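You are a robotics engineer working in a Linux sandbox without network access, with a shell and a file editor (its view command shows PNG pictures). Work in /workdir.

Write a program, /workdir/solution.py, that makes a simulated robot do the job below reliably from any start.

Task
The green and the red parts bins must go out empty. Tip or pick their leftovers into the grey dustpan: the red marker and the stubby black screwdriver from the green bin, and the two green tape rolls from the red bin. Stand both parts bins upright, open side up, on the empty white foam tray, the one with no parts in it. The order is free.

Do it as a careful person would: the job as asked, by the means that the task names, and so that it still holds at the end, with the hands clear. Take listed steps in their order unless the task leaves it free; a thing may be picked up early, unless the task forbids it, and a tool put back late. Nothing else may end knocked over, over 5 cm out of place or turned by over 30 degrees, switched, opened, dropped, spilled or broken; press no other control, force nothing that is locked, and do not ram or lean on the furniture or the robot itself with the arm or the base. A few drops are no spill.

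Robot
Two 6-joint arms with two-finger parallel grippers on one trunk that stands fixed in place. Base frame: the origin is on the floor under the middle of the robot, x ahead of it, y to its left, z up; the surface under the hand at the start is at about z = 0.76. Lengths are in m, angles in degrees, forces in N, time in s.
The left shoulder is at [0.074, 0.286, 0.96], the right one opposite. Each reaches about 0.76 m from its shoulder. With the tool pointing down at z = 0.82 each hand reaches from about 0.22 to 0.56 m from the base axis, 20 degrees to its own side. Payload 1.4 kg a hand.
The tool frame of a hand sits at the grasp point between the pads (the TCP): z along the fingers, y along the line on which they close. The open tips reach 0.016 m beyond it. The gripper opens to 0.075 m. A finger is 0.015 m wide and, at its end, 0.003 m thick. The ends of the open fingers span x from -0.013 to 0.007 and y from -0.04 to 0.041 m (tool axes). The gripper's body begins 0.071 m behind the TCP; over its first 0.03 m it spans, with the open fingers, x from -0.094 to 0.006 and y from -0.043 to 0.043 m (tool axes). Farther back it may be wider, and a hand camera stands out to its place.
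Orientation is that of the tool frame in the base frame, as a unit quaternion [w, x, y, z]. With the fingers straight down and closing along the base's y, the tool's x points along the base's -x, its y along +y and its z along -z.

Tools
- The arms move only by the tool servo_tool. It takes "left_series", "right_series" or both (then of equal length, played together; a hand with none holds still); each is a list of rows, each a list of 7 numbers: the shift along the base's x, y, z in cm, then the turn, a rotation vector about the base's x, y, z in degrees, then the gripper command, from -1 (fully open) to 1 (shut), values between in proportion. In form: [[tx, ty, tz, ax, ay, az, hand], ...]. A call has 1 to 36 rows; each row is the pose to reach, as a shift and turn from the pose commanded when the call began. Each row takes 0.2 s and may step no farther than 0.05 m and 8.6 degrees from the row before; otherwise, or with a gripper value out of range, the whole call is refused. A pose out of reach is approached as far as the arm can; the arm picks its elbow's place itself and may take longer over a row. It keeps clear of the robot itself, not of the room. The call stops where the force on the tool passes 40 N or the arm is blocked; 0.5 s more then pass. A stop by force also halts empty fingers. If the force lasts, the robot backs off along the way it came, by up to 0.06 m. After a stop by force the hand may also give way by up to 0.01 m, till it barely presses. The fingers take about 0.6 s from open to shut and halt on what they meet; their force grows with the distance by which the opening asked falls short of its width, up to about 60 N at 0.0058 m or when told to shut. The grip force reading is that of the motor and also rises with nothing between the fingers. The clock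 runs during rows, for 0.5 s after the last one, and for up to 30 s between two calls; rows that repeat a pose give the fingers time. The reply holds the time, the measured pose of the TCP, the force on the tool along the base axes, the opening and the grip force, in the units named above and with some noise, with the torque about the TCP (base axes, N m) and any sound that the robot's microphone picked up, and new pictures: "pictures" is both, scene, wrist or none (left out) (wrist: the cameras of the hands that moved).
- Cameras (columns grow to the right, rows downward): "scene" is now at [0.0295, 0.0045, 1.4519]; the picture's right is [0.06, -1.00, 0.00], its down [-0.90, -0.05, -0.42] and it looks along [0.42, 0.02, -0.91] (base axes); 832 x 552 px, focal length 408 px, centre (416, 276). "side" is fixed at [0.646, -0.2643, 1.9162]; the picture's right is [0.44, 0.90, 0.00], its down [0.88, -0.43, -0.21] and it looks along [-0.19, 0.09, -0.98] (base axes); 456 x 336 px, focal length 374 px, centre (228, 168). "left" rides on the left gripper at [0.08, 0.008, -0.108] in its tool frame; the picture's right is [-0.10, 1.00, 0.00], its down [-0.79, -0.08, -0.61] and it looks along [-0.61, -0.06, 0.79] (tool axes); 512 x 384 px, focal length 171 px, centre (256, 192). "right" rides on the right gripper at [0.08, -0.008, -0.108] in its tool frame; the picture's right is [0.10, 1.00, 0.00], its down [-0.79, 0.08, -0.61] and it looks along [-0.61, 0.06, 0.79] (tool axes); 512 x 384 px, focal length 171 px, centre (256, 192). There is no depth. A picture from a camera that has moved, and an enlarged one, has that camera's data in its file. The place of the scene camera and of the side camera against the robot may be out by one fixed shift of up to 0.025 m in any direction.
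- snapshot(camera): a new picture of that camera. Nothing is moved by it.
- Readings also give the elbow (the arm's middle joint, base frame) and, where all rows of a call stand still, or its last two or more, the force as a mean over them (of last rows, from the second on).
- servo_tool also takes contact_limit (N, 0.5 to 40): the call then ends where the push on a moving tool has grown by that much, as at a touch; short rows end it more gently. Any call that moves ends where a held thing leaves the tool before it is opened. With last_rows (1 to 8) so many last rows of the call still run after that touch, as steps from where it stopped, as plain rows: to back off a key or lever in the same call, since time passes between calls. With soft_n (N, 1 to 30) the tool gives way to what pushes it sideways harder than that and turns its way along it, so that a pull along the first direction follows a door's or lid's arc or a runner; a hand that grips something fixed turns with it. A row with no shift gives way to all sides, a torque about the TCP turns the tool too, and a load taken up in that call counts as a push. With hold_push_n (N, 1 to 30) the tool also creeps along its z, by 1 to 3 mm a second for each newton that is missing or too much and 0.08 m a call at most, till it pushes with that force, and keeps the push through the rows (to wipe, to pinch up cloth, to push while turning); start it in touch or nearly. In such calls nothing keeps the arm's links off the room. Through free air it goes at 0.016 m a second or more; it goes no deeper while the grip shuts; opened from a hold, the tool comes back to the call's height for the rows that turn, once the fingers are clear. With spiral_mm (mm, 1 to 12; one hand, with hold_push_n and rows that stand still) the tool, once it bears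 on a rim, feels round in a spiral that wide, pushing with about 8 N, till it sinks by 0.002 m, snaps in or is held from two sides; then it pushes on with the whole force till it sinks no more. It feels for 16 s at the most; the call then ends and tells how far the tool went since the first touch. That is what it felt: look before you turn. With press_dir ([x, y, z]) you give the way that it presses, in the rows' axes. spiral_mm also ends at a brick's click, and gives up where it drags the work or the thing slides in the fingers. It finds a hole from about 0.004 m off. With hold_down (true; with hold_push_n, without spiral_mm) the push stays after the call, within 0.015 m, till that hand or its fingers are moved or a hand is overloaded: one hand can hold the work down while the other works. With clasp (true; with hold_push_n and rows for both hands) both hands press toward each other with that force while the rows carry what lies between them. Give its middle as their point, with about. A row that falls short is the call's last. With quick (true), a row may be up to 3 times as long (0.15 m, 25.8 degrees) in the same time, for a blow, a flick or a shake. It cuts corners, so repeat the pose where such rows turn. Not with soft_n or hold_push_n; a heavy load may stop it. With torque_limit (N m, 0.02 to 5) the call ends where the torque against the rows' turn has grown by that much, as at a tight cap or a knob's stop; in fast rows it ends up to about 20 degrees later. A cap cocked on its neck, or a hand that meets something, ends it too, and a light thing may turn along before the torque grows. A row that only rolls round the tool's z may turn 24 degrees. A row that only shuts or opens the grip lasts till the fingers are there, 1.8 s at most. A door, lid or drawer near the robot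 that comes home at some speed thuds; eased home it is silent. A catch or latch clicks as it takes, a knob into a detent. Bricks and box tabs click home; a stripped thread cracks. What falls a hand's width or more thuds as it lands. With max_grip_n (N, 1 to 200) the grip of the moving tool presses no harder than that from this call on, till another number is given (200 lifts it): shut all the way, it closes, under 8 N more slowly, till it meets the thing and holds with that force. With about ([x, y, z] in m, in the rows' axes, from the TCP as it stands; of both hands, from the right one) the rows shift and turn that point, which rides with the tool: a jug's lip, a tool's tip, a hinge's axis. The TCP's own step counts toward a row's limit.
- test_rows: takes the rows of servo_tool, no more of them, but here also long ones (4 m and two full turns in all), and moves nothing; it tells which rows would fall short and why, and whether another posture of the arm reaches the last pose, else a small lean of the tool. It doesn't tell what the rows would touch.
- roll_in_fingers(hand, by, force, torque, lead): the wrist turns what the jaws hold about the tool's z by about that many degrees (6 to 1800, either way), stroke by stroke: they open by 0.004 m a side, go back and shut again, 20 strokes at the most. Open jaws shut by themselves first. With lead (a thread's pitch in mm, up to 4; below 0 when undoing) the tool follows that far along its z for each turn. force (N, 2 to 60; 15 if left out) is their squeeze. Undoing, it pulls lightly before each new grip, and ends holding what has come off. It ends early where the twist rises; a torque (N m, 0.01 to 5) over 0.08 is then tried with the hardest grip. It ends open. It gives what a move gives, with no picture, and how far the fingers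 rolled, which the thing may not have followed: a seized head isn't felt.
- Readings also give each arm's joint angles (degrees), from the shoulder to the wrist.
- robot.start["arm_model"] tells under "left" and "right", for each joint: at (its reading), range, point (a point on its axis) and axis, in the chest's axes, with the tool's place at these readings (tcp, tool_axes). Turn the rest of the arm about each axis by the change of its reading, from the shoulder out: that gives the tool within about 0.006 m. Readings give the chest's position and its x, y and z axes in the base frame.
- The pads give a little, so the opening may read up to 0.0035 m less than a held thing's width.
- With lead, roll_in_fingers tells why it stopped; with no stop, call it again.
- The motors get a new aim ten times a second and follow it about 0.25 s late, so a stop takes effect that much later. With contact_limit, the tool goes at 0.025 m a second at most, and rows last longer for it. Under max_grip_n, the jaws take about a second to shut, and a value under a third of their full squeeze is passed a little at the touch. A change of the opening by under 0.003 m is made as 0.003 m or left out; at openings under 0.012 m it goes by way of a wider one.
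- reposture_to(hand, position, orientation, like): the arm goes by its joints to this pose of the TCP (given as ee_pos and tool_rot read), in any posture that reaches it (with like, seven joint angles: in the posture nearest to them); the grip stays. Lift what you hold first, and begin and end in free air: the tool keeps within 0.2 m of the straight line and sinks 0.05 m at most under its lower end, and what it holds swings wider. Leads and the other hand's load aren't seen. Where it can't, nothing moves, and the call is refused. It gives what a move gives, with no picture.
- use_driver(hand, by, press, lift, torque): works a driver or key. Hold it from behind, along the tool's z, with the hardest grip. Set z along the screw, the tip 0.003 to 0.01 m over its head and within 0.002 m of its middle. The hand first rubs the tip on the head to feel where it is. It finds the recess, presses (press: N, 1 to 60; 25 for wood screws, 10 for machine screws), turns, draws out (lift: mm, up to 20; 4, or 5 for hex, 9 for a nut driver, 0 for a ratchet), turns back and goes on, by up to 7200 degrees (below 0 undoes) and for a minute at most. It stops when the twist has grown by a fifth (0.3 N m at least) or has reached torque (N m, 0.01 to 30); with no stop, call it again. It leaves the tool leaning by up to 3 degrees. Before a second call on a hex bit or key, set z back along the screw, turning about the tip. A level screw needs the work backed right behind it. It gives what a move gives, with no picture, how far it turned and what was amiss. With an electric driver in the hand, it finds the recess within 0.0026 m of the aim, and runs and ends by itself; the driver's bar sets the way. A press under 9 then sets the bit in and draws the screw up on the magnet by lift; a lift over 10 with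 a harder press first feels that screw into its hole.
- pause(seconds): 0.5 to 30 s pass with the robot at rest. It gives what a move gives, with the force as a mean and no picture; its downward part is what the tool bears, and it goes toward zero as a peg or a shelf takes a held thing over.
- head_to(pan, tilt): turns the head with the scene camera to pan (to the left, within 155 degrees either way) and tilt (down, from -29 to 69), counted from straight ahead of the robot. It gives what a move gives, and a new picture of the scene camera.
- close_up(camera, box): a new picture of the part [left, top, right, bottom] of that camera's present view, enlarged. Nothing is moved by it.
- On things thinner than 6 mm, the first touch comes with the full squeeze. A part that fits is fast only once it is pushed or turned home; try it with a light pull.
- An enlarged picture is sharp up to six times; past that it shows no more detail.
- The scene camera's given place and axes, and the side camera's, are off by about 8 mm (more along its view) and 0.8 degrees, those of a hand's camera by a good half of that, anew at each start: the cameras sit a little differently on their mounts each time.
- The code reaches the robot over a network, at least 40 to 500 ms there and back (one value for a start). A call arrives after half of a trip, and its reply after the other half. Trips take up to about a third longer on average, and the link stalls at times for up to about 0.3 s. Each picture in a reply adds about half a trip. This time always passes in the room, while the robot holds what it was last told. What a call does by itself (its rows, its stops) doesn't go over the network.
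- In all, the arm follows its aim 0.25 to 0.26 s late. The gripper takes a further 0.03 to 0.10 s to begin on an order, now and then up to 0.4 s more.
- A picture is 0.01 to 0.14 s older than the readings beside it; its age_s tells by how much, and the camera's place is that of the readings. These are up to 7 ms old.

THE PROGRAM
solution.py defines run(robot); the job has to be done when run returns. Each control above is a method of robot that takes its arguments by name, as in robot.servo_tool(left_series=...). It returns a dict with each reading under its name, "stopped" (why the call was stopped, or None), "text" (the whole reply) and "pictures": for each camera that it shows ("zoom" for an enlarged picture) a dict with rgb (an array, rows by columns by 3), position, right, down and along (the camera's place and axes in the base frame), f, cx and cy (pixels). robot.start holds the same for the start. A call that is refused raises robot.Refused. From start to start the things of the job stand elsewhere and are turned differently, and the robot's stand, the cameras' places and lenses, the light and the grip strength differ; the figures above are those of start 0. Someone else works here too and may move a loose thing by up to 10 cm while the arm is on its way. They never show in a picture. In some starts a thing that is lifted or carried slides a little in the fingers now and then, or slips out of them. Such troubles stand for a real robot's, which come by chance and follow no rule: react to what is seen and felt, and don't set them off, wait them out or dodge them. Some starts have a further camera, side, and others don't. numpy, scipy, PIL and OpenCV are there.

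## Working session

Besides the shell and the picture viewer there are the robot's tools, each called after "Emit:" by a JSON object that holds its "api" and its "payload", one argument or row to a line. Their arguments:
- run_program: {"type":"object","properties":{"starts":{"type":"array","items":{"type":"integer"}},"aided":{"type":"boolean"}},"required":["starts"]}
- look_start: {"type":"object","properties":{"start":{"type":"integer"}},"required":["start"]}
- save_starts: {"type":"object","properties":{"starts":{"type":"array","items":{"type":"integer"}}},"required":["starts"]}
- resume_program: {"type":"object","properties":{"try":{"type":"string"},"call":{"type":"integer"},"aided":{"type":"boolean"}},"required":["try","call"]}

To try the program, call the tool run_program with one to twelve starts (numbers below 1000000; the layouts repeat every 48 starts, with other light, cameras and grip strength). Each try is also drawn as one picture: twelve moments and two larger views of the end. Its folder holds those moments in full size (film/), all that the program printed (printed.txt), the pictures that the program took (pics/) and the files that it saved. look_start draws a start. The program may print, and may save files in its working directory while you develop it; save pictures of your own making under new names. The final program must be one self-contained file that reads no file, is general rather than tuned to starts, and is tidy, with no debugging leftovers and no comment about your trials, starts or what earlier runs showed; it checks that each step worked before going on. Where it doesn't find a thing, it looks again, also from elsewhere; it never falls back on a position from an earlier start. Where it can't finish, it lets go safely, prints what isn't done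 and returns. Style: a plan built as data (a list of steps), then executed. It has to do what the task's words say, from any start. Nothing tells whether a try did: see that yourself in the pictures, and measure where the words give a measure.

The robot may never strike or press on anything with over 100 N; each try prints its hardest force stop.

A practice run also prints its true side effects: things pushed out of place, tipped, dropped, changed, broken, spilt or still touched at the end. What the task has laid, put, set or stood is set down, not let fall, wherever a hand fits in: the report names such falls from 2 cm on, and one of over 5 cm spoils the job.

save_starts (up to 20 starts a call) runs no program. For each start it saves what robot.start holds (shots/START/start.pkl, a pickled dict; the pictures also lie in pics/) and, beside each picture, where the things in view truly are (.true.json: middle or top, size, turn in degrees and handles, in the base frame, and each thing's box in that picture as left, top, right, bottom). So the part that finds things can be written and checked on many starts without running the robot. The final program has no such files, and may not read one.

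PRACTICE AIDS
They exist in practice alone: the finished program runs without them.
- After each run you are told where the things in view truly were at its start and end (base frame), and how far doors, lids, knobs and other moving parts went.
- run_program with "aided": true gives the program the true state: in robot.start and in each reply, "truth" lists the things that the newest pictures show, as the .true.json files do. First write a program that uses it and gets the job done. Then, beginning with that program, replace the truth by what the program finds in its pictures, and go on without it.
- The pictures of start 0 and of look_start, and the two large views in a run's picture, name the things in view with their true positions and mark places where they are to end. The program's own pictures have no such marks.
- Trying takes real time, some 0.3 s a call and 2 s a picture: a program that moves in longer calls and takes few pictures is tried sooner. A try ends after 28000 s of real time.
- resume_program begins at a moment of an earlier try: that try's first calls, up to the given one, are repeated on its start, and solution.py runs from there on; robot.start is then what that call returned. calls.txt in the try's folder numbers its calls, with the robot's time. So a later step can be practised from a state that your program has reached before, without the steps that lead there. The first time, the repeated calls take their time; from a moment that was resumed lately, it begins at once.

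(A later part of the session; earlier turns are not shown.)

```bash
cd /workdir; cat src/c_kin.py src/d_plan.py
```

```text
# ---------------------------------------------------------------- the arms

SIDE = {"left": 1, "right": -1}
UPPER_ARM, FOREARM, FOREARM_BEND, WRIST_LINK = 0.264, 0.2522, np.radians(13.76), 0.074
WRIST_TO_TCP = np.array([0.044, 0.0, 0.1663])


def arm_base(hand):
    return np.array([0.06, 0.3 * SIDE[hand], 0.9602])


def joints_for(hand, poses):
    """Joint angles (degrees, both arms counted alike) for tool poses, and the slack left in the arm's stretch."""
    tx, tz = poses.rot[..., :, 0], poses.rot[..., :, 2]
    wrist = poses.pos - poses.rot @ WRIST_TO_TCP - arm_base(hand)
    swing = np.arctan2(wrist[..., 1], wrist[..., 0])
    c, s = np.cos(swing), np.sin(swing)
    pitch = np.arctan2(-tz[..., 2], tz[..., 0] * c + tz[..., 1] * s)
    out = np.hypot(wrist[..., 0], wrist[..., 1]) - 0.02 - WRIST_LINK * np.cos(pitch)
    high = wrist[..., 2] + WRIST_LINK * np.sin(pitch)
    span = np.hypot(out, high)
    bend = np.arccos(np.clip((span ** 2 - UPPER_ARM ** 2 - FOREARM ** 2) / (2 * UPPER_ARM * FOREARM), -1, 1))
    shoulder = np.arctan2(out, high) - np.arctan2(FOREARM * np.sin(bend), UPPER_ARM + FOREARM * np.cos(bend))
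    elbow = bend + FOREARM_BEND
    level = np.stack([-np.sin(pitch) * c, -np.sin(pitch) * s, -np.cos(pitch)], -1)
    roll = np.arctan2(np.sum(np.cross(level, tx) * tz, -1), np.sum(level * tx, -1))
    aside = np.arcsin(np.clip(tz[..., 1] * c - tz[..., 0] * s, -1, 1))
    angles = np.stack([swing, shoulder, elbow, pitch - shoulder - elbow + np.pi / 2, aside, roll], -1)
    return np.degrees(angles), UPPER_ARM + FOREARM - span


def pose_for(hand, angles):
    swing, shoulder, elbow, flex, aside, roll = np.radians(angles)
    pitch, fore = shoulder + elbow + flex - np.pi / 2, shoulder + elbow - FOREARM_BEND
    out = 0.02 + UPPER_ARM * np.sin(shoulder) + FOREARM * np.sin(fore) + WRIST_LINK * np.cos(pitch)
    high = UPPER_ARM * np.cos(shoulder) + FOREARM * np.cos(fore) - WRIST_LINK * np.sin(pitch)
    rot = (Rotation.from_euler("ZYZ", [swing, pitch, aside]) * Rotation.from_euler("YZ", [np.pi / 2, roll])).as_matrix()
    return Pose(arm_base(hand) + [out * np.cos(swing), out * np.sin(swing), high] + rot @ WRIST_TO_TCP, rot)


def reach_margin(hand, poses):
    """How well within the arm's reach tool poses lie: 0 at its limit, 1 when at ease."""
    angles, slack = joints_for(hand, poses)
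    return np.min([slack / 0.03, (88 - abs(angles[..., 3])) / 12, (118 - abs(angles[..., 5])) / 15,
                   (70 - abs(angles[..., 4])) / 15, (150 - angles[..., 2]) / 15, (angles[..., 1] + 40) / 15], axis=0)


class Trouble(Exception):
    """Something did not go as planned: the step has to begin again with a new look."""


class Arm:
    """One arm. Its poses are those in the frame of the things: the readings plus the error last seen by its camera."""

    FRICTION = np.array([0.15, 0.45, 0.45, 0.25, 0.25, 0.25])
    RAISED = np.array([0, 8, 88, 72, 0, 0])
    WIDEST = 0.075

    def __init__(self, robot, hand):
        self.robot, self.hand, self.reply = robot, hand, robot.start
        self.shift, self.twist, self.lead = np.zeros(3), np.zeros(3), np.zeros(6)
        self.opening, self.located_at = self.WIDEST, np.full(3, 9.0)
        picture = robot.start["pictures"][hand]
        self.gains = white_balance(picture["rgb"])
        view = View(picture, self.gains)
        view.pose = self.read.inverse() @ view.pose
        view.hidden[int(0.64 * view.shape[0]):] = 1
        align(view, [Thing("fingertips", "fingertips", "black", Pose())], [0.005] * 3 + [0.45] * 3, [np.zeros(6)],
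              [14, 10, 7, 5, 3, 3])
        self.mount = view.pose

    @property
    def read(self):
        w, x, y, z = self.reply[self.hand + "_tool_rot"]
        return Pose(self.reply[self.hand + "_ee_pos"], Rotation.from_quat([x, y, z, w]).as_matrix())

    @property
    def pose(self):
        return self.read.moved(self.shift, self.twist)

    @property
    def angles(self):
        return joints_for(self.hand, self.read)[0]

    @property
    def width(self):
        return self.reply[self.hand + "_width"]

    def as_read(self, poses):
        return poses.moved(-self.shift, -self.twist)

    def margin(self, poses):
        return reach_margin(self.hand, self.as_read(poses))

    def drawn_in(self, pose):
        """This pose, moved toward the shoulder as far as it takes to reach it."""
        poses = pose.toward(Pose(arm_base(self.hand), pose.rot).at_height(pose.pos[2]), np.arange(0, 0.3, 0.01))
        return poses[np.argmax(self.margin(poses) > 0.2)]

    def locate(self, pose):
        """Take it that the tool truly is at this pose."""
        self.shift, self.twist = pose.pos - self.read.pos, turn_vector(pose.rot @ self.read.rot.T)
        self.located_at = pose.pos

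    @property
    def doubt(self):
        """The likely error of the tool's pose, which grows with the way since it was last seen."""
        way = min(np.linalg.norm(self.pose.pos - self.located_at), 0.35)
        return np.repeat([0.003 + 0.04 * way, 1 + 6 * way], 3)

    def solids(self):
        """Rough solids round the arm and its gripper."""
        joints = [arm_base(self.hand), np.array(self.reply[self.hand + "_elbow"]), self.read.put(-WRIST_TO_TCP)]
        ball = block(*[[-0.05, 0.05]] * 3)
        return [np.vstack([ball + a, ball + b]) for a, b in zip(joints, joints[1:])] + \
               [self.pose.put(solid) for solid in gripper_solids(self.width) + camera_solids(self.hand)]

    def view(self):
        self.order([np.zeros(6)], pictures="wrist")
        view = View(self.reply["pictures"][self.hand], self.gains)
        view.pose = self.mount
        view.hidden = view.cover(gripper_solids(self.width), 3)
        view.pose = self.pose @ self.mount
        return view

    def hold_on(self, thing, taken):
        """The tool's pose in the frame of the thing that it holds, which may have slid since it was taken."""
        view, shape = self.view(), thing.copy_at(Pose())
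        view.pose = taken @ self.mount
        align(view, [shape], [0.008, 0.001, 0.012, 1, 5, 1], [np.zeros(6)], [40, 30, 20, 12, 8, 5, 3], taken.pos)
        DEV.hold(self, view, shape, taken)  # DEV
        return view.pose @ self.mount.inverse() if shape.seen > 30 and shape.match > 0.3 else taken

    def order(self, rows, **options):
        series = [[*map(float, row), float(1 - 2 * self.opening / self.WIDEST)] for row in rows]
        try:
            self.reply = self.robot.servo_tool(**{self.hand + "_series": series}, **options)
        except self.robot.Refused as refusal:
            raise Trouble(f"a move was refused: {refusal}")
        return self.reply["stopped"]

    def follow(self, path, **options):
        """Run through joint angles, each joint led by its friction. Tells why the arm stopped, if it did."""
        for done in range(0, len(path), 36):
            at, rows = self.angles, []
            start = pose_for(self.hand, at + self.lead)
            for angles in path[done:done + 36]:
                self.lead, at = np.clip(self.lead + 4 * (angles - at), -self.FRICTION, self.FRICTION), angles
                pose = pose_for(self.hand, angles + self.lead)
                rows.append([*100 * (pose.pos - start.pos), *turn_vector(pose.rot @ start.rot.T)])
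            stopped = self.order(rows, **options)
            if stopped:
                self.lead = np.zeros(6)
                return stopped

    def line(self, goals, step):
        """The joint angles along straight lines through the goals, the tool turning the way that the joints allow."""
        path, start = [], self.read
        for goal in map(self.as_read, goals):
            if reach_margin(self.hand, goal) < -0.02:
                raise Trouble("a pose is out of reach")
            before, after = (joints_for(self.hand, pose)[0] for pose in (start, goal))
            distance, angle = start.gap(goal)
            count = int(max(distance, angle / 200, abs(after[5] - before[5]) / 200) / step) + 1
            rots = [pose_for(self.hand, angles).rot for angles in np.linspace(before, after, count + 1)[1:]]
            path += list(joints_for(self.hand, Pose(np.linspace(start.pos, goal.pos, count + 1)[1:], rots))[0])
            start = goal
        return path

    def run(self, path):
        stopped = self.follow(path + path[-1:])
        if stopped:
            raise Trouble(f"the {self.hand} arm stopped: {stopped}")

    def glide(self, *goals, step=0.02):
        """Go straight through some poses, and on to the last one if the soft joints stay well short of it."""
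        self.run(self.line(goals, step))
        if self.pose.gap(goals[-1])[0] > 0.008:
            self.run(self.line(goals[-1:], step))

    def settle(self, goal, step=0.02):
        """Go straight to a pose and correct what the soft joints leave of the way."""
        for _ in range(4):
            distance, angle = self.pose.gap(goal)
            if distance > 0.0017 or angle > 0.8:
                self.run(self.line([goal], step))
        DEV.say("   settle", np.round(self.pose.pos - goal.pos, 4), round(self.pose.gap(goal)[1], 1))  # DEV

    def lower(self, goal, press=0.0, tries=4):
        """Go down slowly to a pose, aiming `press` beyond it. Tells how far above it the hand ends.

        Friction in the joints can look like a touch, so a touch counts when a second try gets no farther;
        the push that has built up is then taken off again.
        """
        left, excess = np.inf, np.zeros(6)
        for _ in range(tries):
            path, last = self.line([goal.moved(-press * UP)], 0.005), left
            stopped = self.follow(path, contact_limit=20)
            left, excess = self.pose.pos[2] - goal.pos[2], (excess + path[-1] - self.angles) * (not stopped)
            DEV.say("   lower", stopped and stopped[:160], np.round(self.pose.pos - goal.pos, 4), self.reply[self.hand + "_contact_force"])  # DEV
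            if left < 0.004:
                return left
            if last - left < (0.004 if stopped else last / 2):
                break
        self.follow(np.linspace(self.angles, self.angles - 0.7 * excess, 4))
        DEV.say("   eased", np.round(self.pose.pos - goal.pos, 4), self.reply[self.hand + "_contact_force"])  # DEV
        return left

    def swing(self, *stations):
        """Go through free air by the joints."""
        path, start = [], self.angles
        for angles in stations:
            count = int(max(abs(angles - start) @ [1, 1, 1, 0.5, 0.5, 0] / 4.5, abs(angles - start).sum() / 7)) + 1
            path += list(np.linspace(start, angles, count + 1)[1:])
            start = angles
        self.run(path)

    def raised(self, swing):
        return self.RAISED + [swing, 0, 0, 0, 0, 0]

    def travel(self, goal, opening):
        """Go to a pose above the things, by way of a raised and drawn-in posture if it is far."""
        self.opening, angles = opening, joints_for(self.hand, self.as_read(goal))[0]
        if self.pose.gap(goal)[0] > 0.1:
            self.swing(self.raised(self.angles[0]), self.raised(angles[0]), angles)
        else:
            self.glide(goal)

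    def park(self):
        parked = self.raised({"left": 35, "right": -55}[self.hand])
        if abs(self.angles - parked).max() > 5:
            self.swing(self.raised(self.angles[0]), parked)

    @property
    def loaded(self):
        return self.opening == 0 and self.width > 0.0012 and self.reply[self.hand + "_grasp_force"] > 5

    def grip(self, opening, force=200):
        self.opening = min(opening, self.WIDEST)
        self.order([np.zeros(6)] * (3 if opening else 7), max_grip_n=force)


# ---------------------------------------------------------------- planning

def edge_points(solids, step=0.007):
    """Points along the edges of eight-cornered solids."""
    points = []
    for solid in solids:
        for a, b in ((a, a | bit) for a in range(8) for bit in (1, 2, 4) if not a & bit):
            points.append(np.linspace(solid[a], solid[b], int(np.linalg.norm(solid[b] - solid[a]) / step) + 2))
    return np.unique(np.round(np.vstack(points) / 0.002), axis=0) * 0.002


def clearance(poses, points, walls, far=0.03):
    """For each pose of a body, the distance from its points to the nearest wall; walls reach down to the bench."""
    room = np.full(len(poses.pos), far)
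    size = np.linalg.norm(points, axis=1).max() + far
    for frame, (xs, ys, zs) in walls:
        local = frame.inverse() @ poses
        low, high = np.array([xs[0], ys[0], -9]), np.array([xs[1], ys[1], zs[1]])
        near = np.linalg.norm(local.pos - np.clip(local.pos, low, high), axis=1) < size
        if near.any():
            cloud = local.rot[near].astype(np.float32) @ points.T.astype(np.float32)
            cloud += (local.pos[near] - (low + high) / 2).astype(np.float32)[..., None]
            cloud = np.maximum(abs(cloud) - ((high - low) / 2).astype(np.float32)[:, None], 0)
            room[near] = np.minimum(room[near], np.sqrt(np.einsum("nip,nip->np", cloud, cloud).min(1)))
    return room


def hand_clearance(hand, poses, openings, walls, astride=False):
    """The same for a hand. Unless it is to be astride a wall, the gap between its fingertips counts as part of it."""
    room = np.zeros(len(openings))
    for opening in np.unique(openings):
        gap = [] if astride else [block([0, 0], [-opening / 2, opening / 2], [0.016, 0.016])]
        points = edge_points(gripper_solids(opening) + camera_solids(hand) + gap)
        room[openings == opening] = clearance(poses[openings == opening], points, walls)
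    return room


def risk(room):
    """The cost of passing a thing at this distance."""
    return 4 * np.exp(-room / 0.004) + 50 * (room < 0.003)


def strain(margin):
    """The cost of working this near to the limit of the arm's reach."""
    return 1.5 * (1 - np.clip(margin, 0, 1)) ** 2 + 50 * (margin < 0.1)


def tool_axes(yaw, tilt, lean=0):
    """The tool pointing down, then tilted about its closing line, leaned sideways and turned about the vertical."""
    angles = np.stack(np.broadcast_arrays(yaw, lean, np.negative(tilt)), -1)
    return Rotation.from_euler("ZXY", angles, degrees=True).as_matrix() @ DOWN


def both_ways(skews):
    return np.concatenate([np.array(skews), np.array(skews) + 180])


class Grips:
    """Ways to take a thing: the tool's poses in its frame, the openings before and after the grip, and the costs.

    Where there is a stroke, the fingers don't grip but rake the thing that far along its y.
    """

    def __init__(self, pose, opening, width, cost, stroke=0):
        self.pose, self.opening, self.width, self.cost, self.stroke = pose, opening, width, cost, stroke

    def __getitem__(self, index):
        return Grips(self.pose[index], self.opening[index], self.width[index], self.cost[index], self.stroke)


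# The ways to pinch each leftover: where along it and how far aside, its width there, the height of the fingertips
# and a cost; then the shifts, turns, leans and openings to choose from. The second way takes a roll by its wall.
Pinch = namedtuple("Pinch", "along aside width gap cost shift yaw lean opening")
PINCHES = {
    "tape": [Pinch(0, 0, 0.062, 0.002, 0, [-0.004, 0, 0.004], range(0, 360, 10), 0, 0.075),
             Pinch(0, [-0.021, 0.021], 0.016, 0.007, 3, 0, range(0, 360, 10), 0, 0.036)],
    "marker": [Pinch(0, 0, 0.018, 0.002, 0, [-0.03, -0.015, 0, 0.015, 0.03], both_ways(range(-20, 21, 10)),
                     [-10, 0, 10], [0.032, 0.046])],
    "screwdriver": [Pinch(-0.023, 0, 0.034, 0.002, 0, [-0.01, 0, 0.01], both_ways(range(-30, 31, 10)),
                          range(-20, 21, 10), [0.05, 0.06])]}


def pinches(hand, item, walls):
    """The ways to pinch a leftover between these walls."""
    along, aside, width, gap, cost, shift, yaw, lean, opening, tilt = np.hstack(
        [combinations(*pinch, range(-10, 46, 5)) for pinch in PINCHES[item.kind]])
    rot, height = tool_axes(yaw, tilt, lean), LEFTOVERS[item.kind]["middle"]
    spin = yaw * (item.kind == "tape")
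    pos = (turn(spin[:, None] * UP) @ np.c_[along + shift, aside, 0 * aside + height][..., None])[..., 0]
    pos -= rot @ [-0.003 - 0.2 * (height - 0.009), 0, 0.007 - (height - 0.009)]
    tips = np.min([(rot @ [x, 0, 0.016])[:, 2] for x in (-0.007, 0.007)], axis=0) - abs(rot[:, 2, 1]) * opening / 2
    poses = Pose(pos - rot[:, :, 2] * ((pos[:, 2] + tips - gap) / rot[:, 2, 2])[:, None], rot)
    skew = abs(wrap(yaw - spin, 180))
    fit = (opening - width / np.cos(np.radians(skew)) - 0.022 * np.tan(np.radians(skew))) / 2
    cost += 0.5 * risk(fit) + (skew / 40) ** 2 + (lean / 30) ** 2 + ((tilt - 15) / 60) ** 2
    grips = Grips(poses, opening, width, cost + 0.2 * (shift / shift.max()) ** 2)[cost < 10]
    grips.cost += risk(hand_clearance(hand, item.pose @ grips.pose, grips.opening, walls))
    return grips


def rakes(hand, item, walls):
    """The ways to set the shut fingers behind a leftover, so as to draw it away from a wall."""
    pinch, steps = PINCHES[item.kind][0], np.arange(0.01, 0.07, 0.01)
    side = max((1, -1), key=lambda side: clearance(item.pose[None], block([pinch.along], side * steps, [0]), walls)[0])
    short, shift, yaw, lean, tilt = combinations(np.arange(-0.004, pinch.width / 2 + 0.009, 0.003), pinch.shift[::2],
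                                                 range(0, 360, 15), range(-30, 31, 15), range(0, 31, 10))
    rot, shut = tool_axes(yaw, tilt, lean), np.zeros(len(yaw))
    tips = rot @ block([-0.007, 0.007], [-0.003, 0.003], [0.016]).T
    poses = Pose(np.c_[pinch.along + shift, side * (short - pinch.width / 2 - (side * tips[:, 1]).max(1)),
                       0.003 - tips[:, 2].min(1)], rot)
    grips = Grips(poses, shut, shut, 8 + short / 0.003 + (lean / 40) ** 2 + (shift / 0.03) ** 2, side * 0.028)
    grips = grips[hand_clearance(hand, item.pose @ grips.pose, shut, walls) > 0.002]
    grips.cost += risk(hand_clearance(hand, item.pose @ grips.pose.moved([0, grips.stroke, 0]), grips.opening, walls))
    return grips


def leftover_grips(hand, item, walls):
    """The ways to pinch a leftover and, if most of them have no room, the ways to rake it free."""
    ways = [pinches(hand, item, walls)]
    if item.kind != "tape" and np.mean(ways[0].cost < 20) < 0.05:
        ways.append(rakes(hand, item, walls))
    return [grips for grips in ways if len(grips.cost)]


def hover(poses, top=BENCH + BIN_HEIGHT):
    """Tool poses raised till the fingertips pass over a height."""
    return poses.at_height(np.maximum(poses.pos[..., 2], top + 0.04))


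def reach_cost(arm, poses, top=BENCH + BIN_HEIGHT):
    return strain(np.minimum(arm.margin(poses), arm.margin(hover(poses, top))))


def plan_pick(arm, item, walls, near=None):
    """The best way to get hold of a leftover, and how much of its cost is due to the arm's reach."""
    choices, anywhere = [], np.inf
    for grips in leftover_grips(arm.hand, item, walls):
        poses, anywhere = item.pose @ grips.pose, min(anywhere, grips.cost.min())
        grips.cost += reach_cost(arm, poses)
        change = 0 if near is None else 1.5 * np.linalg.norm(poses.rot - near.rot, axis=(1, 2))
        choices.append(grips[np.argmin(grips.cost + change)])
    best = min(choices, key=lambda grip: grip.cost)
    return best, best.cost - anywhere


def plan_drop(arm, kind, grip, pan, wishes, things, items):
    """The best place for a leftover in the dustpan near those wished for, as a pose in the pan's frame."""
    x, y, yaw = combinations(np.arange(0.005, 0.081, 0.005), np.arange(-0.09, 0.091, 0.005), np.arange(0, 360, 15))
    spots = Pose.flat(x, y, FLOORS["pan"][2], yaw)
    cost = np.min([np.hypot(x - wish[0], y - wish[1]) / 0.015 + 3 * rank for rank, wish in enumerate(wishes)], axis=0)
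    cost += reach_cost(arm, pan.pose @ spots @ grip.pose, BENCH + 0.05)
    if kind != "tape":
        cost += 2 * np.sin(np.radians(yaw)) ** 2
    keep = np.argsort(cost + 3 * (np.round(x / 0.005) % 3 + np.round(y / 0.005) % 3 > 0))[:2500]
    spots, cost = spots[keep], cost[keep]
    body, openings = edge_points([block(*box) for box in LEFTOVERS[kind]["body"]]), np.full(len(cost), grip.opening)
    for walls, for_body, for_hand in ((walls_of(things), 2, 2), (walls_of(items), 0.8, 0.5)):
        cost += for_body * risk(clearance(pan.pose @ spots, body, walls))
        cost += for_hand * risk(hand_clearance(arm.hand, pan.pose @ spots @ grip.pose, openings, walls))
    DEV.say("   drop", kind, round(cost.min(), 1), spots[np.argmin(cost)].pos, spots[np.argmin(cost)].yaw)  # DEV
    return spots[np.argmin(cost)]


def bin_grips():
    """The ways to take a bin by a side wall."""
    side, along, yaw, tilt, opening = combinations([1, -1], np.arange(-0.06, 0.061, 0.02), [0, 180],
                                                   [10, 18, 25, 30, 35], [0.018, 0.03])
    depth = np.where(tilt > 30, 0.022, 0.03)
    poses = Pose(np.c_[along, side * (BIN_WIDTH - 0.002), BIN_HEIGHT - depth], tool_axes(yaw, tilt))
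    cost = 0.5 * risk((opening - BIN_WALL) / 2) + (along / 0.07) ** 2 + ((tilt - 20) / 40) ** 2
    return Grips(poses, opening, np.full(len(cost), BIN_WALL), cost)


BIN_GRIPS, RELEASE, HEADROOM = bin_grips(), 0.016, 0.045
FOOTPRINT = np.vstack([edge_points([block([-BIN_LENGTH, BIN_LENGTH], [-BIN_WIDTH, BIN_WIDTH], [0, 0])]),
                       patch((-0.09, 0.09), (-0.045, 0.045), 0.03)])


def carry_way(start, goal, others):
    """A bin's poses from above its start to above its goal: along the bench, or just over what is in the way."""
    way = start.toward(goal, np.linspace(0, 1, int(start.gap(goal)[0] / 0.02) + 4)).at_height(BENCH)
    heights = np.full(len(way.pos), BENCH + 0.003)
    for other in others:
        room = clearance(way, FOOTPRINT, [(other.pose, other.box)], 0.06)
        if np.any(room <= min(0.012, 0.7 * room[0], 0.7 * room[-1] or 1)):
            near = room <= min(0.04, 0.7 * room[-1])
            heights = np.maximum(heights, near * (other.top + HEADROOM))
    heights = np.maximum.accumulate(heights[::-1])[::-1]
    for k in range(1, len(heights)):
        heights[k] = max(heights[k], heights[k - 1] - 0.02)
    return way.at_height(heights)


def plan_carry(arms, start, goal, others):
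    """The best way to move a bin: cost, arm, grip."""
    way, walls = carry_way(start, goal, others), walls_of(others)
    highest = np.flatnonzero(way.pos[:, 2] == way.pos[0, 2])[-1]
    stations = [start, start.moved(UP * 0.07), way[0], way[highest], way[-1], goal.moved(UP * 0.07), goal]
    best = (np.inf, None, None)
    for arm in arms:
        cost = BIN_GRIPS.cost + strain(np.min([arm.margin(station @ BIN_GRIPS.pose) for station in stations], axis=0))
        keep = np.argsort(cost)[:60]
        keep = keep[cost[keep] < 10]
        if len(keep):
            grips = BIN_GRIPS[keep]
            cost = cost[keep] + risk(hand_clearance(arm.hand, start @ grips.pose, grips.opening, walls, True))
            cost += risk(hand_clearance(arm.hand, goal @ grips.pose, np.full(len(keep), RELEASE), walls, True))
            plan = (cost.min() + 8 * (way.pos[0, 2] - BENCH), arm, grips[np.argmin(cost)])
            best = min(best, plan, key=first)
    return best


def cheapest(goals, costs, more, tries=40):
    """The goal with the least cost, of which a part is known for all and the rest is worked out one by one."""
    best = (np.inf, None)
    for k in np.argsort(costs)[:tries]:
        if costs[k] < min(best[0], 50):
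            best = min(best, (costs[k] + more(goals[k]), goals[k]), key=first)
    return best


def tray_slots(start, tray, others, side):
    """Places for a bin on the tray, the first one at the far side, and their costs."""
    x, y, yaw = combinations([-0.028, -0.014, 0], np.arange(-0.102, 0.103, 0.004), [0, 180])
    slots = tray.pose @ Pose.flat(x, y, FLOORS["tray"][2], yaw)
    bins = [other for other in others if other.kind == "bin"]
    cost = risk(clearance(slots, FOOTPRINT, [(other.pose, other.box) for other in bins]))
    cost += 2 * risk(clearance(slots, FOOTPRINT * 0.97, tray.walls())) + (wrap(slots.yaw - start.yaw) / 100) ** 2
    if not any(tray.holds(other.pose.pos) for other in bins):
        cost += 60 * np.maximum(side * (slots.pos[:, 1] - tray.pose.pos[1]) + 0.094, 0)
    return slots, cost


def plan_stand(arms, start, tray, others, side, tries=40):
    """The best place on the tray for a bin: cost, pose."""
    slots, costs = tray_slots(start, tray, others, side)
    return cheapest(slots, costs, lambda slot: plan_carry(arms, start, slot, others)[0], tries)


def plan_shift(arms, picker, parts_bin, items, tray, others, edge):
    """The best place on the bench for a bin, where it can be emptied and taken on from: cost, pose."""
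    start = parts_bin.pose
    x, y, yaw = combinations(np.arange(0.095, 0.16, 0.015), np.arange(-0.1, 0.25, 0.01), np.arange(-60, 61, 7.5))
    spots = Pose.flat(edge + x, y, BENCH, start.yaw + yaw)
    room = clearance(spots, FOOTPRINT, [(other.pose, other.box) for other in others])
    cost = 2 * risk(room - 0.004) + (yaw / 50) ** 2 + 2 * np.linalg.norm(spots.pos - start.pos, axis=1)
    cost += 20 * np.maximum(0.11 - x, 0)
    keep = cost < cost.min() + 10
    spots, cost = spots[keep], cost[keep]
    for item in items:
        costs = np.min([grips.cost[k] + reach_cost(picker, spots @ item.local @ grips.pose[k])
                        for grips in leftover_grips(picker.hand, item, parts_bin.walls())
                        for k in np.argsort(grips.cost)[:150]], axis=0)
        cost += costs - costs.min()
    return cheapest(spots, cost, lambda spot: plan_carry(arms, start, spot, others)[0] +
                    min(plan_stand(arms, spot, tray, others, SIDE[picker.hand], 2)[0], 30))


def plan_view(arm, points, weights, walls):
    """The pose from which the hand camera best shows some points: the weight shown, the pose, which are shown."""
    steps = np.arange(-0.12, 0.121, 0.04)
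    dx, dy, yaw, tilt, lean = combinations(steps, steps, np.arange(-90, 91, 30), [0, 15, 30], [-20, 0, 20])
    top = max(frame.pos[2] + box[2][1] for frame, box in walls)
    poses = Pose(np.average(points, axis=0, weights=weights) + np.c_[dx, dy, 0 * dx], tool_axes(yaw, tilt, lean))
    poses = poses.at_height(top + 0.055)
    poses = poses[arm.margin(poses) > 0.4]
    if len(poses.pos) == 0:
        return 0, None, None
    eyes = poses @ arm.mount
    x, y, z = np.moveaxis(eyes.inverse().put(points), -1, 0)
    shown = (abs(x) < 1.1 * z) & (y > -0.95 * z) & (y < -0.15 * z) & in_sight(eyes.pos, points, walls)
    way = points - eyes.pos[:, None]
    worth = (shown * -way[..., 2] / np.linalg.norm(way, axis=2)) @ weights
    best = np.argmax(worth)
    return worth[best], poses[best], shown[best]
```

```bash
cd /workdir; cat src/e_job.py
```

```text
# ---------------------------------------------------------------- the job

class Job:
    """What is known of the bench, and the skills that work on it."""

    HEAD = [(0, 58), (12, 62), (-12, 52)]

    def __init__(self, robot):
        self.robot, self.arms = robot, [Arm(robot, hand) for hand in SIDE]
        self.things = {name: Thing(name, kind, colour) for name, kind, colour in THINGS}
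        self.pan, self.tray, self.bench = self.things["dustpan"], self.things["tray"], Thing("bench", "bench", "bench")
        self.bins = [thing for thing in self.things.values() if thing.kind == "bin"]
        self.items, self.refuge, self.made_room = [], None, set()
        self.head, self.overview, self.scene_fix, self.gains = None, None, None, None

    def others(self, thing=None):
        return [other for other in self.things.values() if other is not thing and other.pose is not None]

    def walls(self, but=None):
        return walls_of([thing for thing in self.others() + self.items if thing is not but])

    @property
    def picker(self):
        """The arm on the side of the dustpan."""
        return min(self.arms, key=lambda arm: np.linalg.norm(arm_base(arm.hand) - self.pan.pose.pos))

    def level_under(self, thing, point):
        on_tray = thing.kind == "bin" and self.tray.pose is not None and self.tray.holds(point)
        return BENCH + FLOORS["tray"][2] * on_tray

    # ---- seeing

    def scene_view(self, reply):
        picture = reply["pictures"].get("zoom") or reply["pictures"]["scene"]
        if self.gains is None:
            self.gains = white_balance(picture["rgb"])
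        view = View(picture, self.gains)
        view.pose = view.pose @ (self.scene_fix or Pose())
        view.hidden = view.cover([solid for arm in self.arms for solid in arm.solids()], int(0.02 * view.f))
        return view

    def close_up(self, things):
        """An enlarged picture of some things from the scene camera."""
        pixels = self.overview.pixels(np.vstack([solid for thing in things for solid in thing.solids()]))
        low, high = np.maximum(pixels.min(0) - 25, 0), np.minimum(pixels.max(0) + 25, self.overview.shape[::-1])
        return self.scene_view(self.robot.close_up(camera="scene", box=[*map(int, low), *map(int, high)]))

    def track(self, view, things):
        """Follow things in a scene picture, and search for those that have gone. Tells which are missing."""
        missing = []
        for thing in things:
            others = self.others(thing)
            turns = both_ways(TURNS) if thing.kind == "bin" else TURNS
            score, pose = (0, None) if thing.pose is None else refit(view, thing, thing.pose, others, turns, 0.04)
            if score < 0.55:
                found = search(view, thing, others, lambda point: self.level_under(thing, point))
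                score, pose = max((score, pose), found, key=first)
                DEV.say("   search", thing.name, round(score, 2))  # DEV
            if score > 0.4:
                thing.pose = pose.at_height(self.level_under(thing, pose.pos))
            else:
                missing.append(thing.name)
        return missing

    def locate(self, things):
        """Find things with the scene camera, turning the head if they don't show."""
        for head in self.HEAD:
            turned, self.head = head != self.head, head
            reply = self.robot.head_to(pan=head[0], tilt=head[1]) if turned else self.robot.snapshot(camera="scene")
            self.overview = self.scene_view(reply)
            missing = self.track(self.overview, things)
            if not missing:
                return
        raise Trouble("cannot find the " + " or the ".join(missing))

    def correct_camera(self, view):
        """Fit the scene camera's pose to the things. The tray is nearly square, so both of its turns are tried."""
        given, things = view.pose, self.others()
        for _ in range(2):
            fits = []
            for yaw in (0, 90):
                view.pose = given
                trials = [thing.copy_at(thing.pose.moved(by=UP * yaw * (thing is self.tray))) for thing in things]
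                align(view, trials, [0.015] * 3 + [0.8] * 3, [level_play(0.05, 10)] * len(things), [14, 10, 7, 5, 3, 3])
                fits.append((sum(trial.match for trial in trials), view.pose, trials))
                DEV.say("   camera", yaw, [round(t.match, 2) for t in trials], view.pose.pos - given.pos)  # DEV
            _, view.pose, trials = max(fits, key=first)
            for thing, trial in zip(things, trials):
                thing.pose = trial.pose
            self.track(view, self.bins)
        self.scene_fix, self.bench.pose = given.inverse() @ view.pose, Pose([bench_edge(view), 0, BENCH])

    def survey(self):
        """Find all the things, and the leftovers that the scene camera sees."""
        self.locate(self.things.values())
        view = self.overview
        if self.scene_fix is None:
            self.correct_camera(view)
        align(view, self.others(), np.zeros(6), [level_play(0.05, 10)] * len(THINGS), [8, 5, 3, 3, 3])
        DEV.seen("survey", self, view)  # DEV
        homes = [self.pan] + [thing for thing in self.bins if not self.tray.holds(thing.pose.pos)]
        self.note(self.close_up(homes), homes)

    def note(self, view, homes):
        """Bring the leftovers known up to date with a picture of these things.

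        One that no longer shows in the dustpan may be covered there, so it is kept in mind with a score of 0.
        """
        things = self.others()
        found = [item for home in homes for kind in LEFTOVERS for item in spot(view, kind, home, things)
                 if home is not self.bench or not any(thing.holds(item.pose.pos) for thing in things)]
        unseen = [old for old in self.items
                  if old.home not in homes or old.score < SEEN or old.part_shown(view, things) < 0.7]
        unseen += [Leftover(old.kind, old.home, old.local, 0) for old in self.items if old.in_pan and old not in unseen]
        self.items = []
        for item in sorted(found + unseen, key=lambda item: -item.score * (1 if item in found else 0.5)):
            alike = [other for other in self.items if other.kind == item.kind]
            if len(alike) < LEFTOVERS[item.kind]["count"] and all(item.distance(other) > 0.045 for other in alike):
                self.items.append(item)
        DEV.noted(self, view, homes, found)  # DEV

    def recheck(self, things):
        """Follow things with the scene camera while an arm is at work. Tells those that have been moved."""
        view, moved = self.scene_view(self.robot.snapshot(camera="scene")), []
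        for thing in things:
            score, pose = refit(view, thing, thing.pose, self.others(thing), TURNS, loyalty=0.15)
            distance, angle = pose.gap(thing.pose)
            DEV.say("   recheck", thing.name, round(score, 2), round(distance, 3), round(angle))  # DEV
            if score > 0.45 and (distance > 0.025 or angle > 10):
                thing.pose = pose.at_height(self.level_under(thing, pose.pos))
                moved.append(thing)
        return moved

    def look(self, arm, close=False):
        """Work out from a picture of the hand camera where the hand truly is among the things.

        From close by the walls glare, so there a poor fit is left unused instead of being taken for a change.
        """
        view, tool, things = arm.view(), arm.pose, self.others()
        for rechecked in (False, True):
            priors = [thing.pose for thing in things]
            align(view, things, arm.doubt, [level_play(0.002, 0.5)] * len(things), [30, 24, 18, 12, 8, 5], tool.pos)
            align(view, things, arm.doubt / 3, [level_play(0.003, 1)] * len(things), [8, 5, 3, 3, 3], tool.pos)
            DEV.seen("look", self, view, arm, tool, view.pose @ arm.mount.inverse())  # DEV
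            matches = [thing.match for thing in things if thing.seen > 40] or [1]
            if min(matches) > 0.62 or (rechecked and np.mean(matches) > 0.4):
                arm.locate(view.pose @ arm.mount.inverse())
                return view
            view.pose = tool @ arm.mount
            for thing, pose in zip(things, priors):
                thing.pose = pose
            if close:
                return view
            if rechecked or (self.recheck(things) and not arm.loaded):
                break
        raise Trouble("the things are not where they were")

    def watch(self, arm, parts_bin, taken, lifted):
        """See how a bin hangs in the fingers and where it truly is. Tells the tool's pose in its frame."""
        held = arm.hold_on(parts_bin, taken) if lifted else taken
        parts_bin.pose, things = arm.pose @ held.inverse(), self.others()
        play = [0.015, 0.015, 0.006, 4, 4, 4] if lifted else level_play(0.015, 4)
        plays = [play if thing is parts_bin else level_play(0.004, 1) for thing in things]
        view = self.close_up([parts_bin, self.tray])
        align(view, things, np.zeros(6), plays, [36, 28, 20, 14, 8, 5, 3, 3])
        DEV.seen("watch", self, view, arm, arm.pose, parts_bin.pose @ held)  # DEV
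        if not arm.loaded or (parts_bin.seen > 40 and parts_bin.match < 0.2):
            raise Trouble(f"the {parts_bin.name} is not in the hand as it was")
        arm.locate(parts_bin.pose @ held)
        doubtful = [thing for thing in self.others(parts_bin) if thing.seen > 60 and thing.match < 0.55]
        if doubtful:
            self.recheck(doubtful)
        return held

    def peer_into(self, home, is_found):
        """Look with a hand camera at the parts of a floor that the scene camera cannot see."""
        xs, ys, _ = FLOORS[home.kind]
        points = home.pose.put(patch(np.add(xs, [0.025, -0.025]), np.add(ys, [0.025, -0.025]), 0.02) + UP * 0.02)
        if home is self.bench:
            points = points[[not any(thing.holds(point, -0.02) for thing in self.others()) for point in points]]
        hidden = ~in_sight(self.overview.pose.pos[None], points, self.walls())[0]
        weights = np.where(hidden, 1.0, 0.001 if home is self.bench else 0.2)
        for _ in range(2):
            views = [(*plan_view(arm, points, weights, self.walls()), arm) for arm in self.arms]
            worth, pose, shown, arm = max(views, key=lambda view: view[0] * (1.3 if view[3] is self.picker else 1))
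            if worth < 1 or is_found():
                return
            self.go(arm, pose, arm.WIDEST)
            self.note(self.look(arm), [home])
            weights = weights * ~shown + 1e-3

    def find(self, step):
        """A leftover that is not yet in the dustpan; none if enough of its kind turn out to lie there."""
        def loose():
            return [item for item in self.items if item.kind == step.kind and not item.in_pan]

        def is_found():
            return loose() or self.is_cleared(step)

        source, laid = self.things[step.bin], [item for item in self.items if item.kind == step.kind and not item.score]
        homes = [self.pan, source] if laid else [source, self.pan]
        for home in homes + [self.bench] + [thing for thing in self.bins if thing is not source]:
            if not is_found() and home is self.bench:
                self.withdraw()
                self.note(self.close_up([home]), [home])
            if not is_found():
                self.peer_into(home, is_found)
        if not is_found():
            if not laid:
                raise Trouble(f"cannot find the {step.kind}")
            print(f"The {step.kind} shows nowhere else, so it counts as lying where it was laid in the dustpan.")
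            laid[0].score = SEEN / 2
        return max(loose(), key=lambda item: item.score + (item.home is source), default=None)

    # ---- moving

    def go(self, arm, pose, opening):
        for other in self.arms:
            if other is not arm:
                other.park()
        arm.travel(pose, opening)

    def withdraw(self):
        """Put down what a hand still holds, and take the hands up and out of the way."""
        for arm in self.arms:
            if arm.loaded:
                above, rest = self.refuge
                try:
                    arm.glide(arm.drawn_in(arm.pose.at_height(max(arm.pose.pos[2], above.pos[2]))), above, step=0.012)
                except Trouble:
                    rest = arm.pose.at_height(rest.pos[2])
                arm.lower(rest)
            if arm.opening == 0 and arm.width > 0.0012:
                arm.grip(arm.width + 0.014)
            near = [thing for thing in self.others() if np.linalg.norm(thing.pose.pos - arm.pose.pos) < 0.3]
            top = max([thing.top for thing in near], default=BENCH + BIN_HEIGHT)
            way = arm.pose.toward(hover(arm.pose, top), np.linspace(0, 1, 12))
            way = way[arm.margin(way) > 0.05]
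            if len(way.pos) and way.pos[-1, 2] > arm.pose.pos[2] + 0.01:
                arm.glide(way[-1], step=0.015)
            arm.park()

    def hover_over(self, arm, item):
        """Bring the open hand over a leftover. Tells the leftover as seen from there, and how to take it."""
        grip, _ = plan_pick(arm, item, self.walls(item))
        self.go(arm, arm.drawn_in(hover(item.pose @ grip.pose)), grip.opening)
        for _ in range(4):
            self.note(self.look(arm), [item.home])
            alike = [new for new in self.items if new.kind == item.kind and new.home is item.home and not new.in_pan]
            if not alike:
                raise Trouble(f"the {item.kind} is not where it was")
            item = min(alike, key=item.distance)
            grip, _ = plan_pick(arm, item, self.walls(item), arm.pose)
            DEV.say("   pick", item.kind, round(grip.cost, 1), grip.opening, grip.stroke)  # DEV
            if grip.cost > 20:
                raise Trouble(f"the hand has no room to take the {item.kind}")
            distance, angle = arm.pose.gap(hover(item.pose @ grip.pose))
            arm.opening = grip.opening
            arm.settle(hover(item.pose @ grip.pose))
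            if distance < 0.012 and angle < 6:
                break
        return item, grip

    def reach_for(self, arm, item):
        """Bring the fingers down to just above a leftover. Tells where it lies and how to take it."""
        item, grip = self.hover_over(arm, item)
        self.items.remove(item)
        above = UP * (2 * LEFTOVERS[item.kind]["middle"] + 0.011)
        if arm.lower((item.pose @ grip.pose).moved(above)) > 0.01:
            raise Trouble("the hand met something on its way down")
        view, across = self.look(arm, close=True), arm.pose.rot[:, 1] * [1, 1, 0]
        seen = [new.pose.pos - item.pose.pos for new in spot(view, item.kind, item.home, self.others())]
        offsets = [offset @ across for offset in seen if np.linalg.norm(offset) < 0.04 and abs(offset @ across) < 0.01]
        DEV.say("   close", np.round(offsets, 4), round(item.part_shown(view, self.others()), 2))  # DEV
        if seen and not offsets and item.part_shown(view, self.others()) > 0.6:
            raise Trouble(f"the {item.kind} is not where it was")
        place = item.pose.moved(across * offsets[0]) if offsets and not grip.stroke else item.pose
        arm.settle((place @ grip.pose).moved(above), 0.005)
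        return place, grip

    @staticmethod
    def rake(arm, place, grip):
        """Draw a leftover away from a wall with the shut fingers."""
        arm.lower(place @ grip.pose, tries=1)
        end = (place @ grip.pose).moved(grip.stroke * place.rot[:, 1])
        arm.follow(arm.line([end.at_height(max(end.pos[2], arm.pose.pos[2] - 0.005))], 0.004), contact_limit=20)

    def pick(self, arm, kind, place, grip):
        """Take a leftover and lift it clear. Tells how the hand holds it."""
        if arm.lower(place @ grip.pose) > 0.007:
            raise Trouble(f"the fingers came down on the {kind}")
        self.refuge = (hover(arm.pose), arm.pose)
        arm.grip(0, 25)
        DEV.say("   width", arm.width)  # DEV
        if abs(arm.width - grip.width) > 0.006:
            arm.grip(grip.opening)
            raise Trouble(f"the fingers missed the {kind}")
        held = place.inverse() @ arm.pose
        held = held.moved(held.rot[:, 1] * ((grip.pose.pos - held.pos) @ held.rot[:, 1]))
        arm.glide(arm.drawn_in(hover(arm.pose)), step=0.012)
        return Grips(held, min(grip.width + 0.014, arm.WIDEST), grip.width, 0)

    def lay(self, arm, kind, grip, wishes):
        """Lay the leftover in the hand into the dustpan."""
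        place = plan_drop(arm, kind, grip, self.pan, wishes, self.others(), self.items)
        arm.glide(arm.drawn_in(hover(self.pan.pose @ place @ grip.pose)))
        for move, height in ((arm.glide, 0.07), (arm.settle, 0.055)):
            planned = self.pan.pose
            self.look(arm)
            if self.pan.pose.gap(planned)[0] > 0.015:
                place = plan_drop(arm, kind, grip, self.pan, wishes, self.others(), self.items)
            rest = self.pan.pose @ place @ grip.pose
            self.refuge = (rest.moved(UP * 0.07), rest)
            move(rest.moved(UP * height))
        if arm.lower(rest, press=0.003) > 0.03:
            raise Trouble("something is in the way in the dustpan")
        if not arm.loaded:
            raise Trouble(f"the {kind} has left the hand")
        arm.grip(grip.opening)
        self.items.append(Leftover(kind, self.pan, place, 0))

    def take(self, arm, parts_bin, grip):
        """Take a bin by a side wall. Tells the tool's pose in its frame."""
        self.go(arm, parts_bin.pose @ grip.pose.at_height(BIN_HEIGHT + 0.045), grip.opening)
        for attempt in range(3):
            self.look(arm)
            above = parts_bin.pose @ grip.pose.at_height(BIN_HEIGHT + 0.028)
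            distance = arm.pose.gap(above)[0]
            arm.settle(above)
            if attempt and distance < 0.006:
                break
        if arm.lower(parts_bin.pose @ grip.pose) > 0.008:
            raise Trouble(f"the fingers came down on the {parts_bin.name}")
        if self.recheck([parts_bin]):
            raise Trouble(f"the {parts_bin.name} is not where it was")
        self.refuge = (arm.pose, arm.pose)
        arm.grip(0)
        DEV.say("   width", arm.width)  # DEV
        if not arm.loaded or arm.width > grip.width + 0.004:
            arm.grip(grip.opening)
            raise Trouble(f"the fingers missed the {parts_bin.name}")
        taken = parts_bin.pose.inverse() @ arm.pose
        taken.pos[1] = grip.pose.pos[1]
        return taken

    def lift(self, arm, parts_bin, taken, above):
        """Lift a bin straight up and check that the fingers still have a good hold. Tells how they hold it."""
        start = parts_bin.pose
        self.refuge = (arm.drawn_in(above @ taken), arm.pose)
        arm.glide(self.refuge[0], step=0.012)
        held = self.watch(arm, parts_bin, taken, True)
        self.refuge = (arm.drawn_in(above @ held), start @ held)
        if held.pos[2] > taken.pos[2] + 0.018:
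            raise Trouble(f"the {parts_bin.name} has slid in the fingers")
        return held

    def carry(self, parts_bin, base, place):
        """Slide or lift a bin to a place on the bench or the tray."""
        others = self.others(parts_bin)
        cost, arm, grip = plan_carry(self.arms, parts_bin.pose, base.pose @ place, others)
        if cost > 20:
            raise Trouble(f"no hand can move the {parts_bin.name}")
        DEV.say("   carry", parts_bin.name, round(cost, 1), arm.hand, grip.pose.pos, grip.opening, place.pos, round(place.yaw), "tilt", round(180 - grip.pose.tilt))  # DEV
        taken = self.take(arm, parts_bin, grip)
        way = carry_way(parts_bin.pose, base.pose @ place, others)
        lifted = way.pos[0, 2] > BENCH + 0.01
        held = self.lift(arm, parts_bin, taken, way[0]) if lifted else taken
        short = np.flatnonzero(np.linalg.norm((way.pos - way.pos[-1])[:, :2], axis=1) > 0.025)
        if len(short):
            arm.glide(*[arm.drawn_in(way[k] @ held) for k in short], step=0.03)
            held = self.watch(arm, parts_bin, taken, lifted)
        for _ in range(3):
            above = (base.pose @ place).at_height(way.pos[-1, 2])
            arm.settle(above @ held, 0.008)
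            held = self.watch(arm, parts_bin, taken, lifted)
            distance, angle = parts_bin.pose.gap(above)
            if distance < 0.007 and angle < 2.5:
                break
        goal = base.pose @ place
        self.refuge = (above @ held, goal @ held)
        if above.pos[2] > goal.pos[2] + 0.02:
            arm.settle(goal.moved(UP * 0.016) @ held, 0.005)
        if arm.lower(goal @ held, press=0.006) > 0.016:
            raise Trouble(f"something is under the {parts_bin.name}")
        arm.grip(RELEASE)
        parts_bin.pose = goal

    def make_room(self, parts_bin):
        """Move a bin to where it can be emptied and taken on from. Tells whether there was a better place."""
        items, others = [item for item in self.items if item.home is parts_bin], self.others(parts_bin)
        _, goal = plan_shift(self.arms, self.picker, parts_bin, items, self.tray, others, self.bench.pose.pos[0])
        if goal is None or np.all(np.less(goal.gap(parts_bin.pose), [0.015, 7])):
            return False
        self.carry(parts_bin, self.bench, self.bench.pose.inverse() @ goal)
        return True

    # ---- the steps

    def is_cleared(self, step):
        """Whether so many leftovers of a kind have been seen in the dustpan."""
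        return sum(item.kind == step.kind and item.in_pan and item.score > 0 for item in self.items) >= step.count

    def clear(self, step):
        """Bring one leftover into the dustpan; or first its bin within easy reach, or itself away from a wall."""
        arm, item = self.picker, self.find(step)
        if item is None:
            return
        _, stretch = plan_pick(arm, item, self.walls(item))
        if stretch > (10 if step in self.made_room else 0.7) and item.home.kind == "bin" and self.make_room(item.home):
            self.made_room.add(step)
            return
        place, grip = self.reach_for(arm, item)
        if grip.stroke:
            self.rake(arm, place, grip)
        else:
            self.lay(arm, step.kind, self.pick(arm, step.kind, place, grip), step.wishes)

    def is_stood(self, step):
        """Whether a bin stands on the tray and leaves room there for the other."""
        parts_bin = self.things[step.bin]
        stood = [thing for thing in self.bins
                 if all(self.tray.holds(point, -0.003) for point in thing.pose.put(FOOTPRINT * 0.97))]
        if stood != [parts_bin]:
            return parts_bin in stood
        return tray_slots(parts_bin.pose, self.tray, stood, 0)[1].min() < 10

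    def stand(self, step):
        """Stand a bin on the tray, or first move it to where a hand can take it there."""
        parts_bin = self.things[step.bin]
        if any(item.home is parts_bin for item in self.items):
            raise Trouble(f"the {step.bin} is not empty")
        cost, slot = plan_stand(self.arms, parts_bin.pose, self.tray, self.others(parts_bin), SIDE[self.picker.hand])
        if cost > 4 and self.make_room(parts_bin):
            return
        if cost > 20:
            raise Trouble(f"no hand can take the {step.bin} to the tray")
        self.carry(parts_bin, self.tray, self.tray.pose.inverse() @ slot)


# ---------------------------------------------------------------- the plan

THINGS = [("tray", "tray", "white"), ("red bin", "bin", "red"), ("green bin", "bin", "green"),
          ("dustpan", "pan", "grey")]

# Each step has its check, its skill and its bin. For a leftover it also has the kind, how many of that kind are in
# the dustpan afterwards, and the places wished for in the dustpan's frame, the best one first.
Step = namedtuple("Step", "purpose is_done act bin kind count wishes", defaults=(None, 0, ()))
PLAN = [
    Step("a tape roll into the dustpan", Job.is_cleared, Job.clear,
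         "red bin", "tape", 1, ((0.08, 0.09),)),
    Step("the other tape roll into the dustpan", Job.is_cleared, Job.clear,
         "red bin", "tape", 2, ((0.01, 0.05), (0.08, 0.01))),
    Step("the red bin onto the tray", Job.is_stood, Job.stand, "red bin"),
    Step("the marker into the dustpan", Job.is_cleared, Job.clear,
         "green bin", "marker", 1, ((0.045, -0.1),)),
    Step("the screwdriver into the dustpan", Job.is_cleared, Job.clear,
         "green bin", "screwdriver", 1, ((0.045, -0.035),)),
    Step("the green bin onto the tray", Job.is_stood, Job.stand, "green bin"),
]
TRIES_IN_A_ROW, MOST_TRIES, MOST_ROUNDS = 5, 10, 50


def run(robot):
    """Look at the bench, do the first step of the plan that isn't done, and so on till all are seen to be done.

    A step that keeps failing waits till the others have had their turn, as they may clear its way.
    """
    job, tried, left = Job(robot), [], PLAN
    for rounds in range(MOST_ROUNDS + 1):
        try:
            job.withdraw()
            job.survey()
            left = [step for step in PLAN if not step.is_done(job, step)]
            step = min(left, key=lambda step: tried.count(step) // TRIES_IN_A_ROW, default=None)
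            if step is None or tried.count(step) == MOST_TRIES or rounds == MOST_ROUNDS:
                break
            tried.append(step)
            print("Next:", step.purpose)
            step.act(job, step)
        except (Trouble, robot.Refused) as trouble:
            print("Trouble:", trouble)
    print("Not done: " + "; ".join(step.purpose for step in left) if left else "All done.")
```

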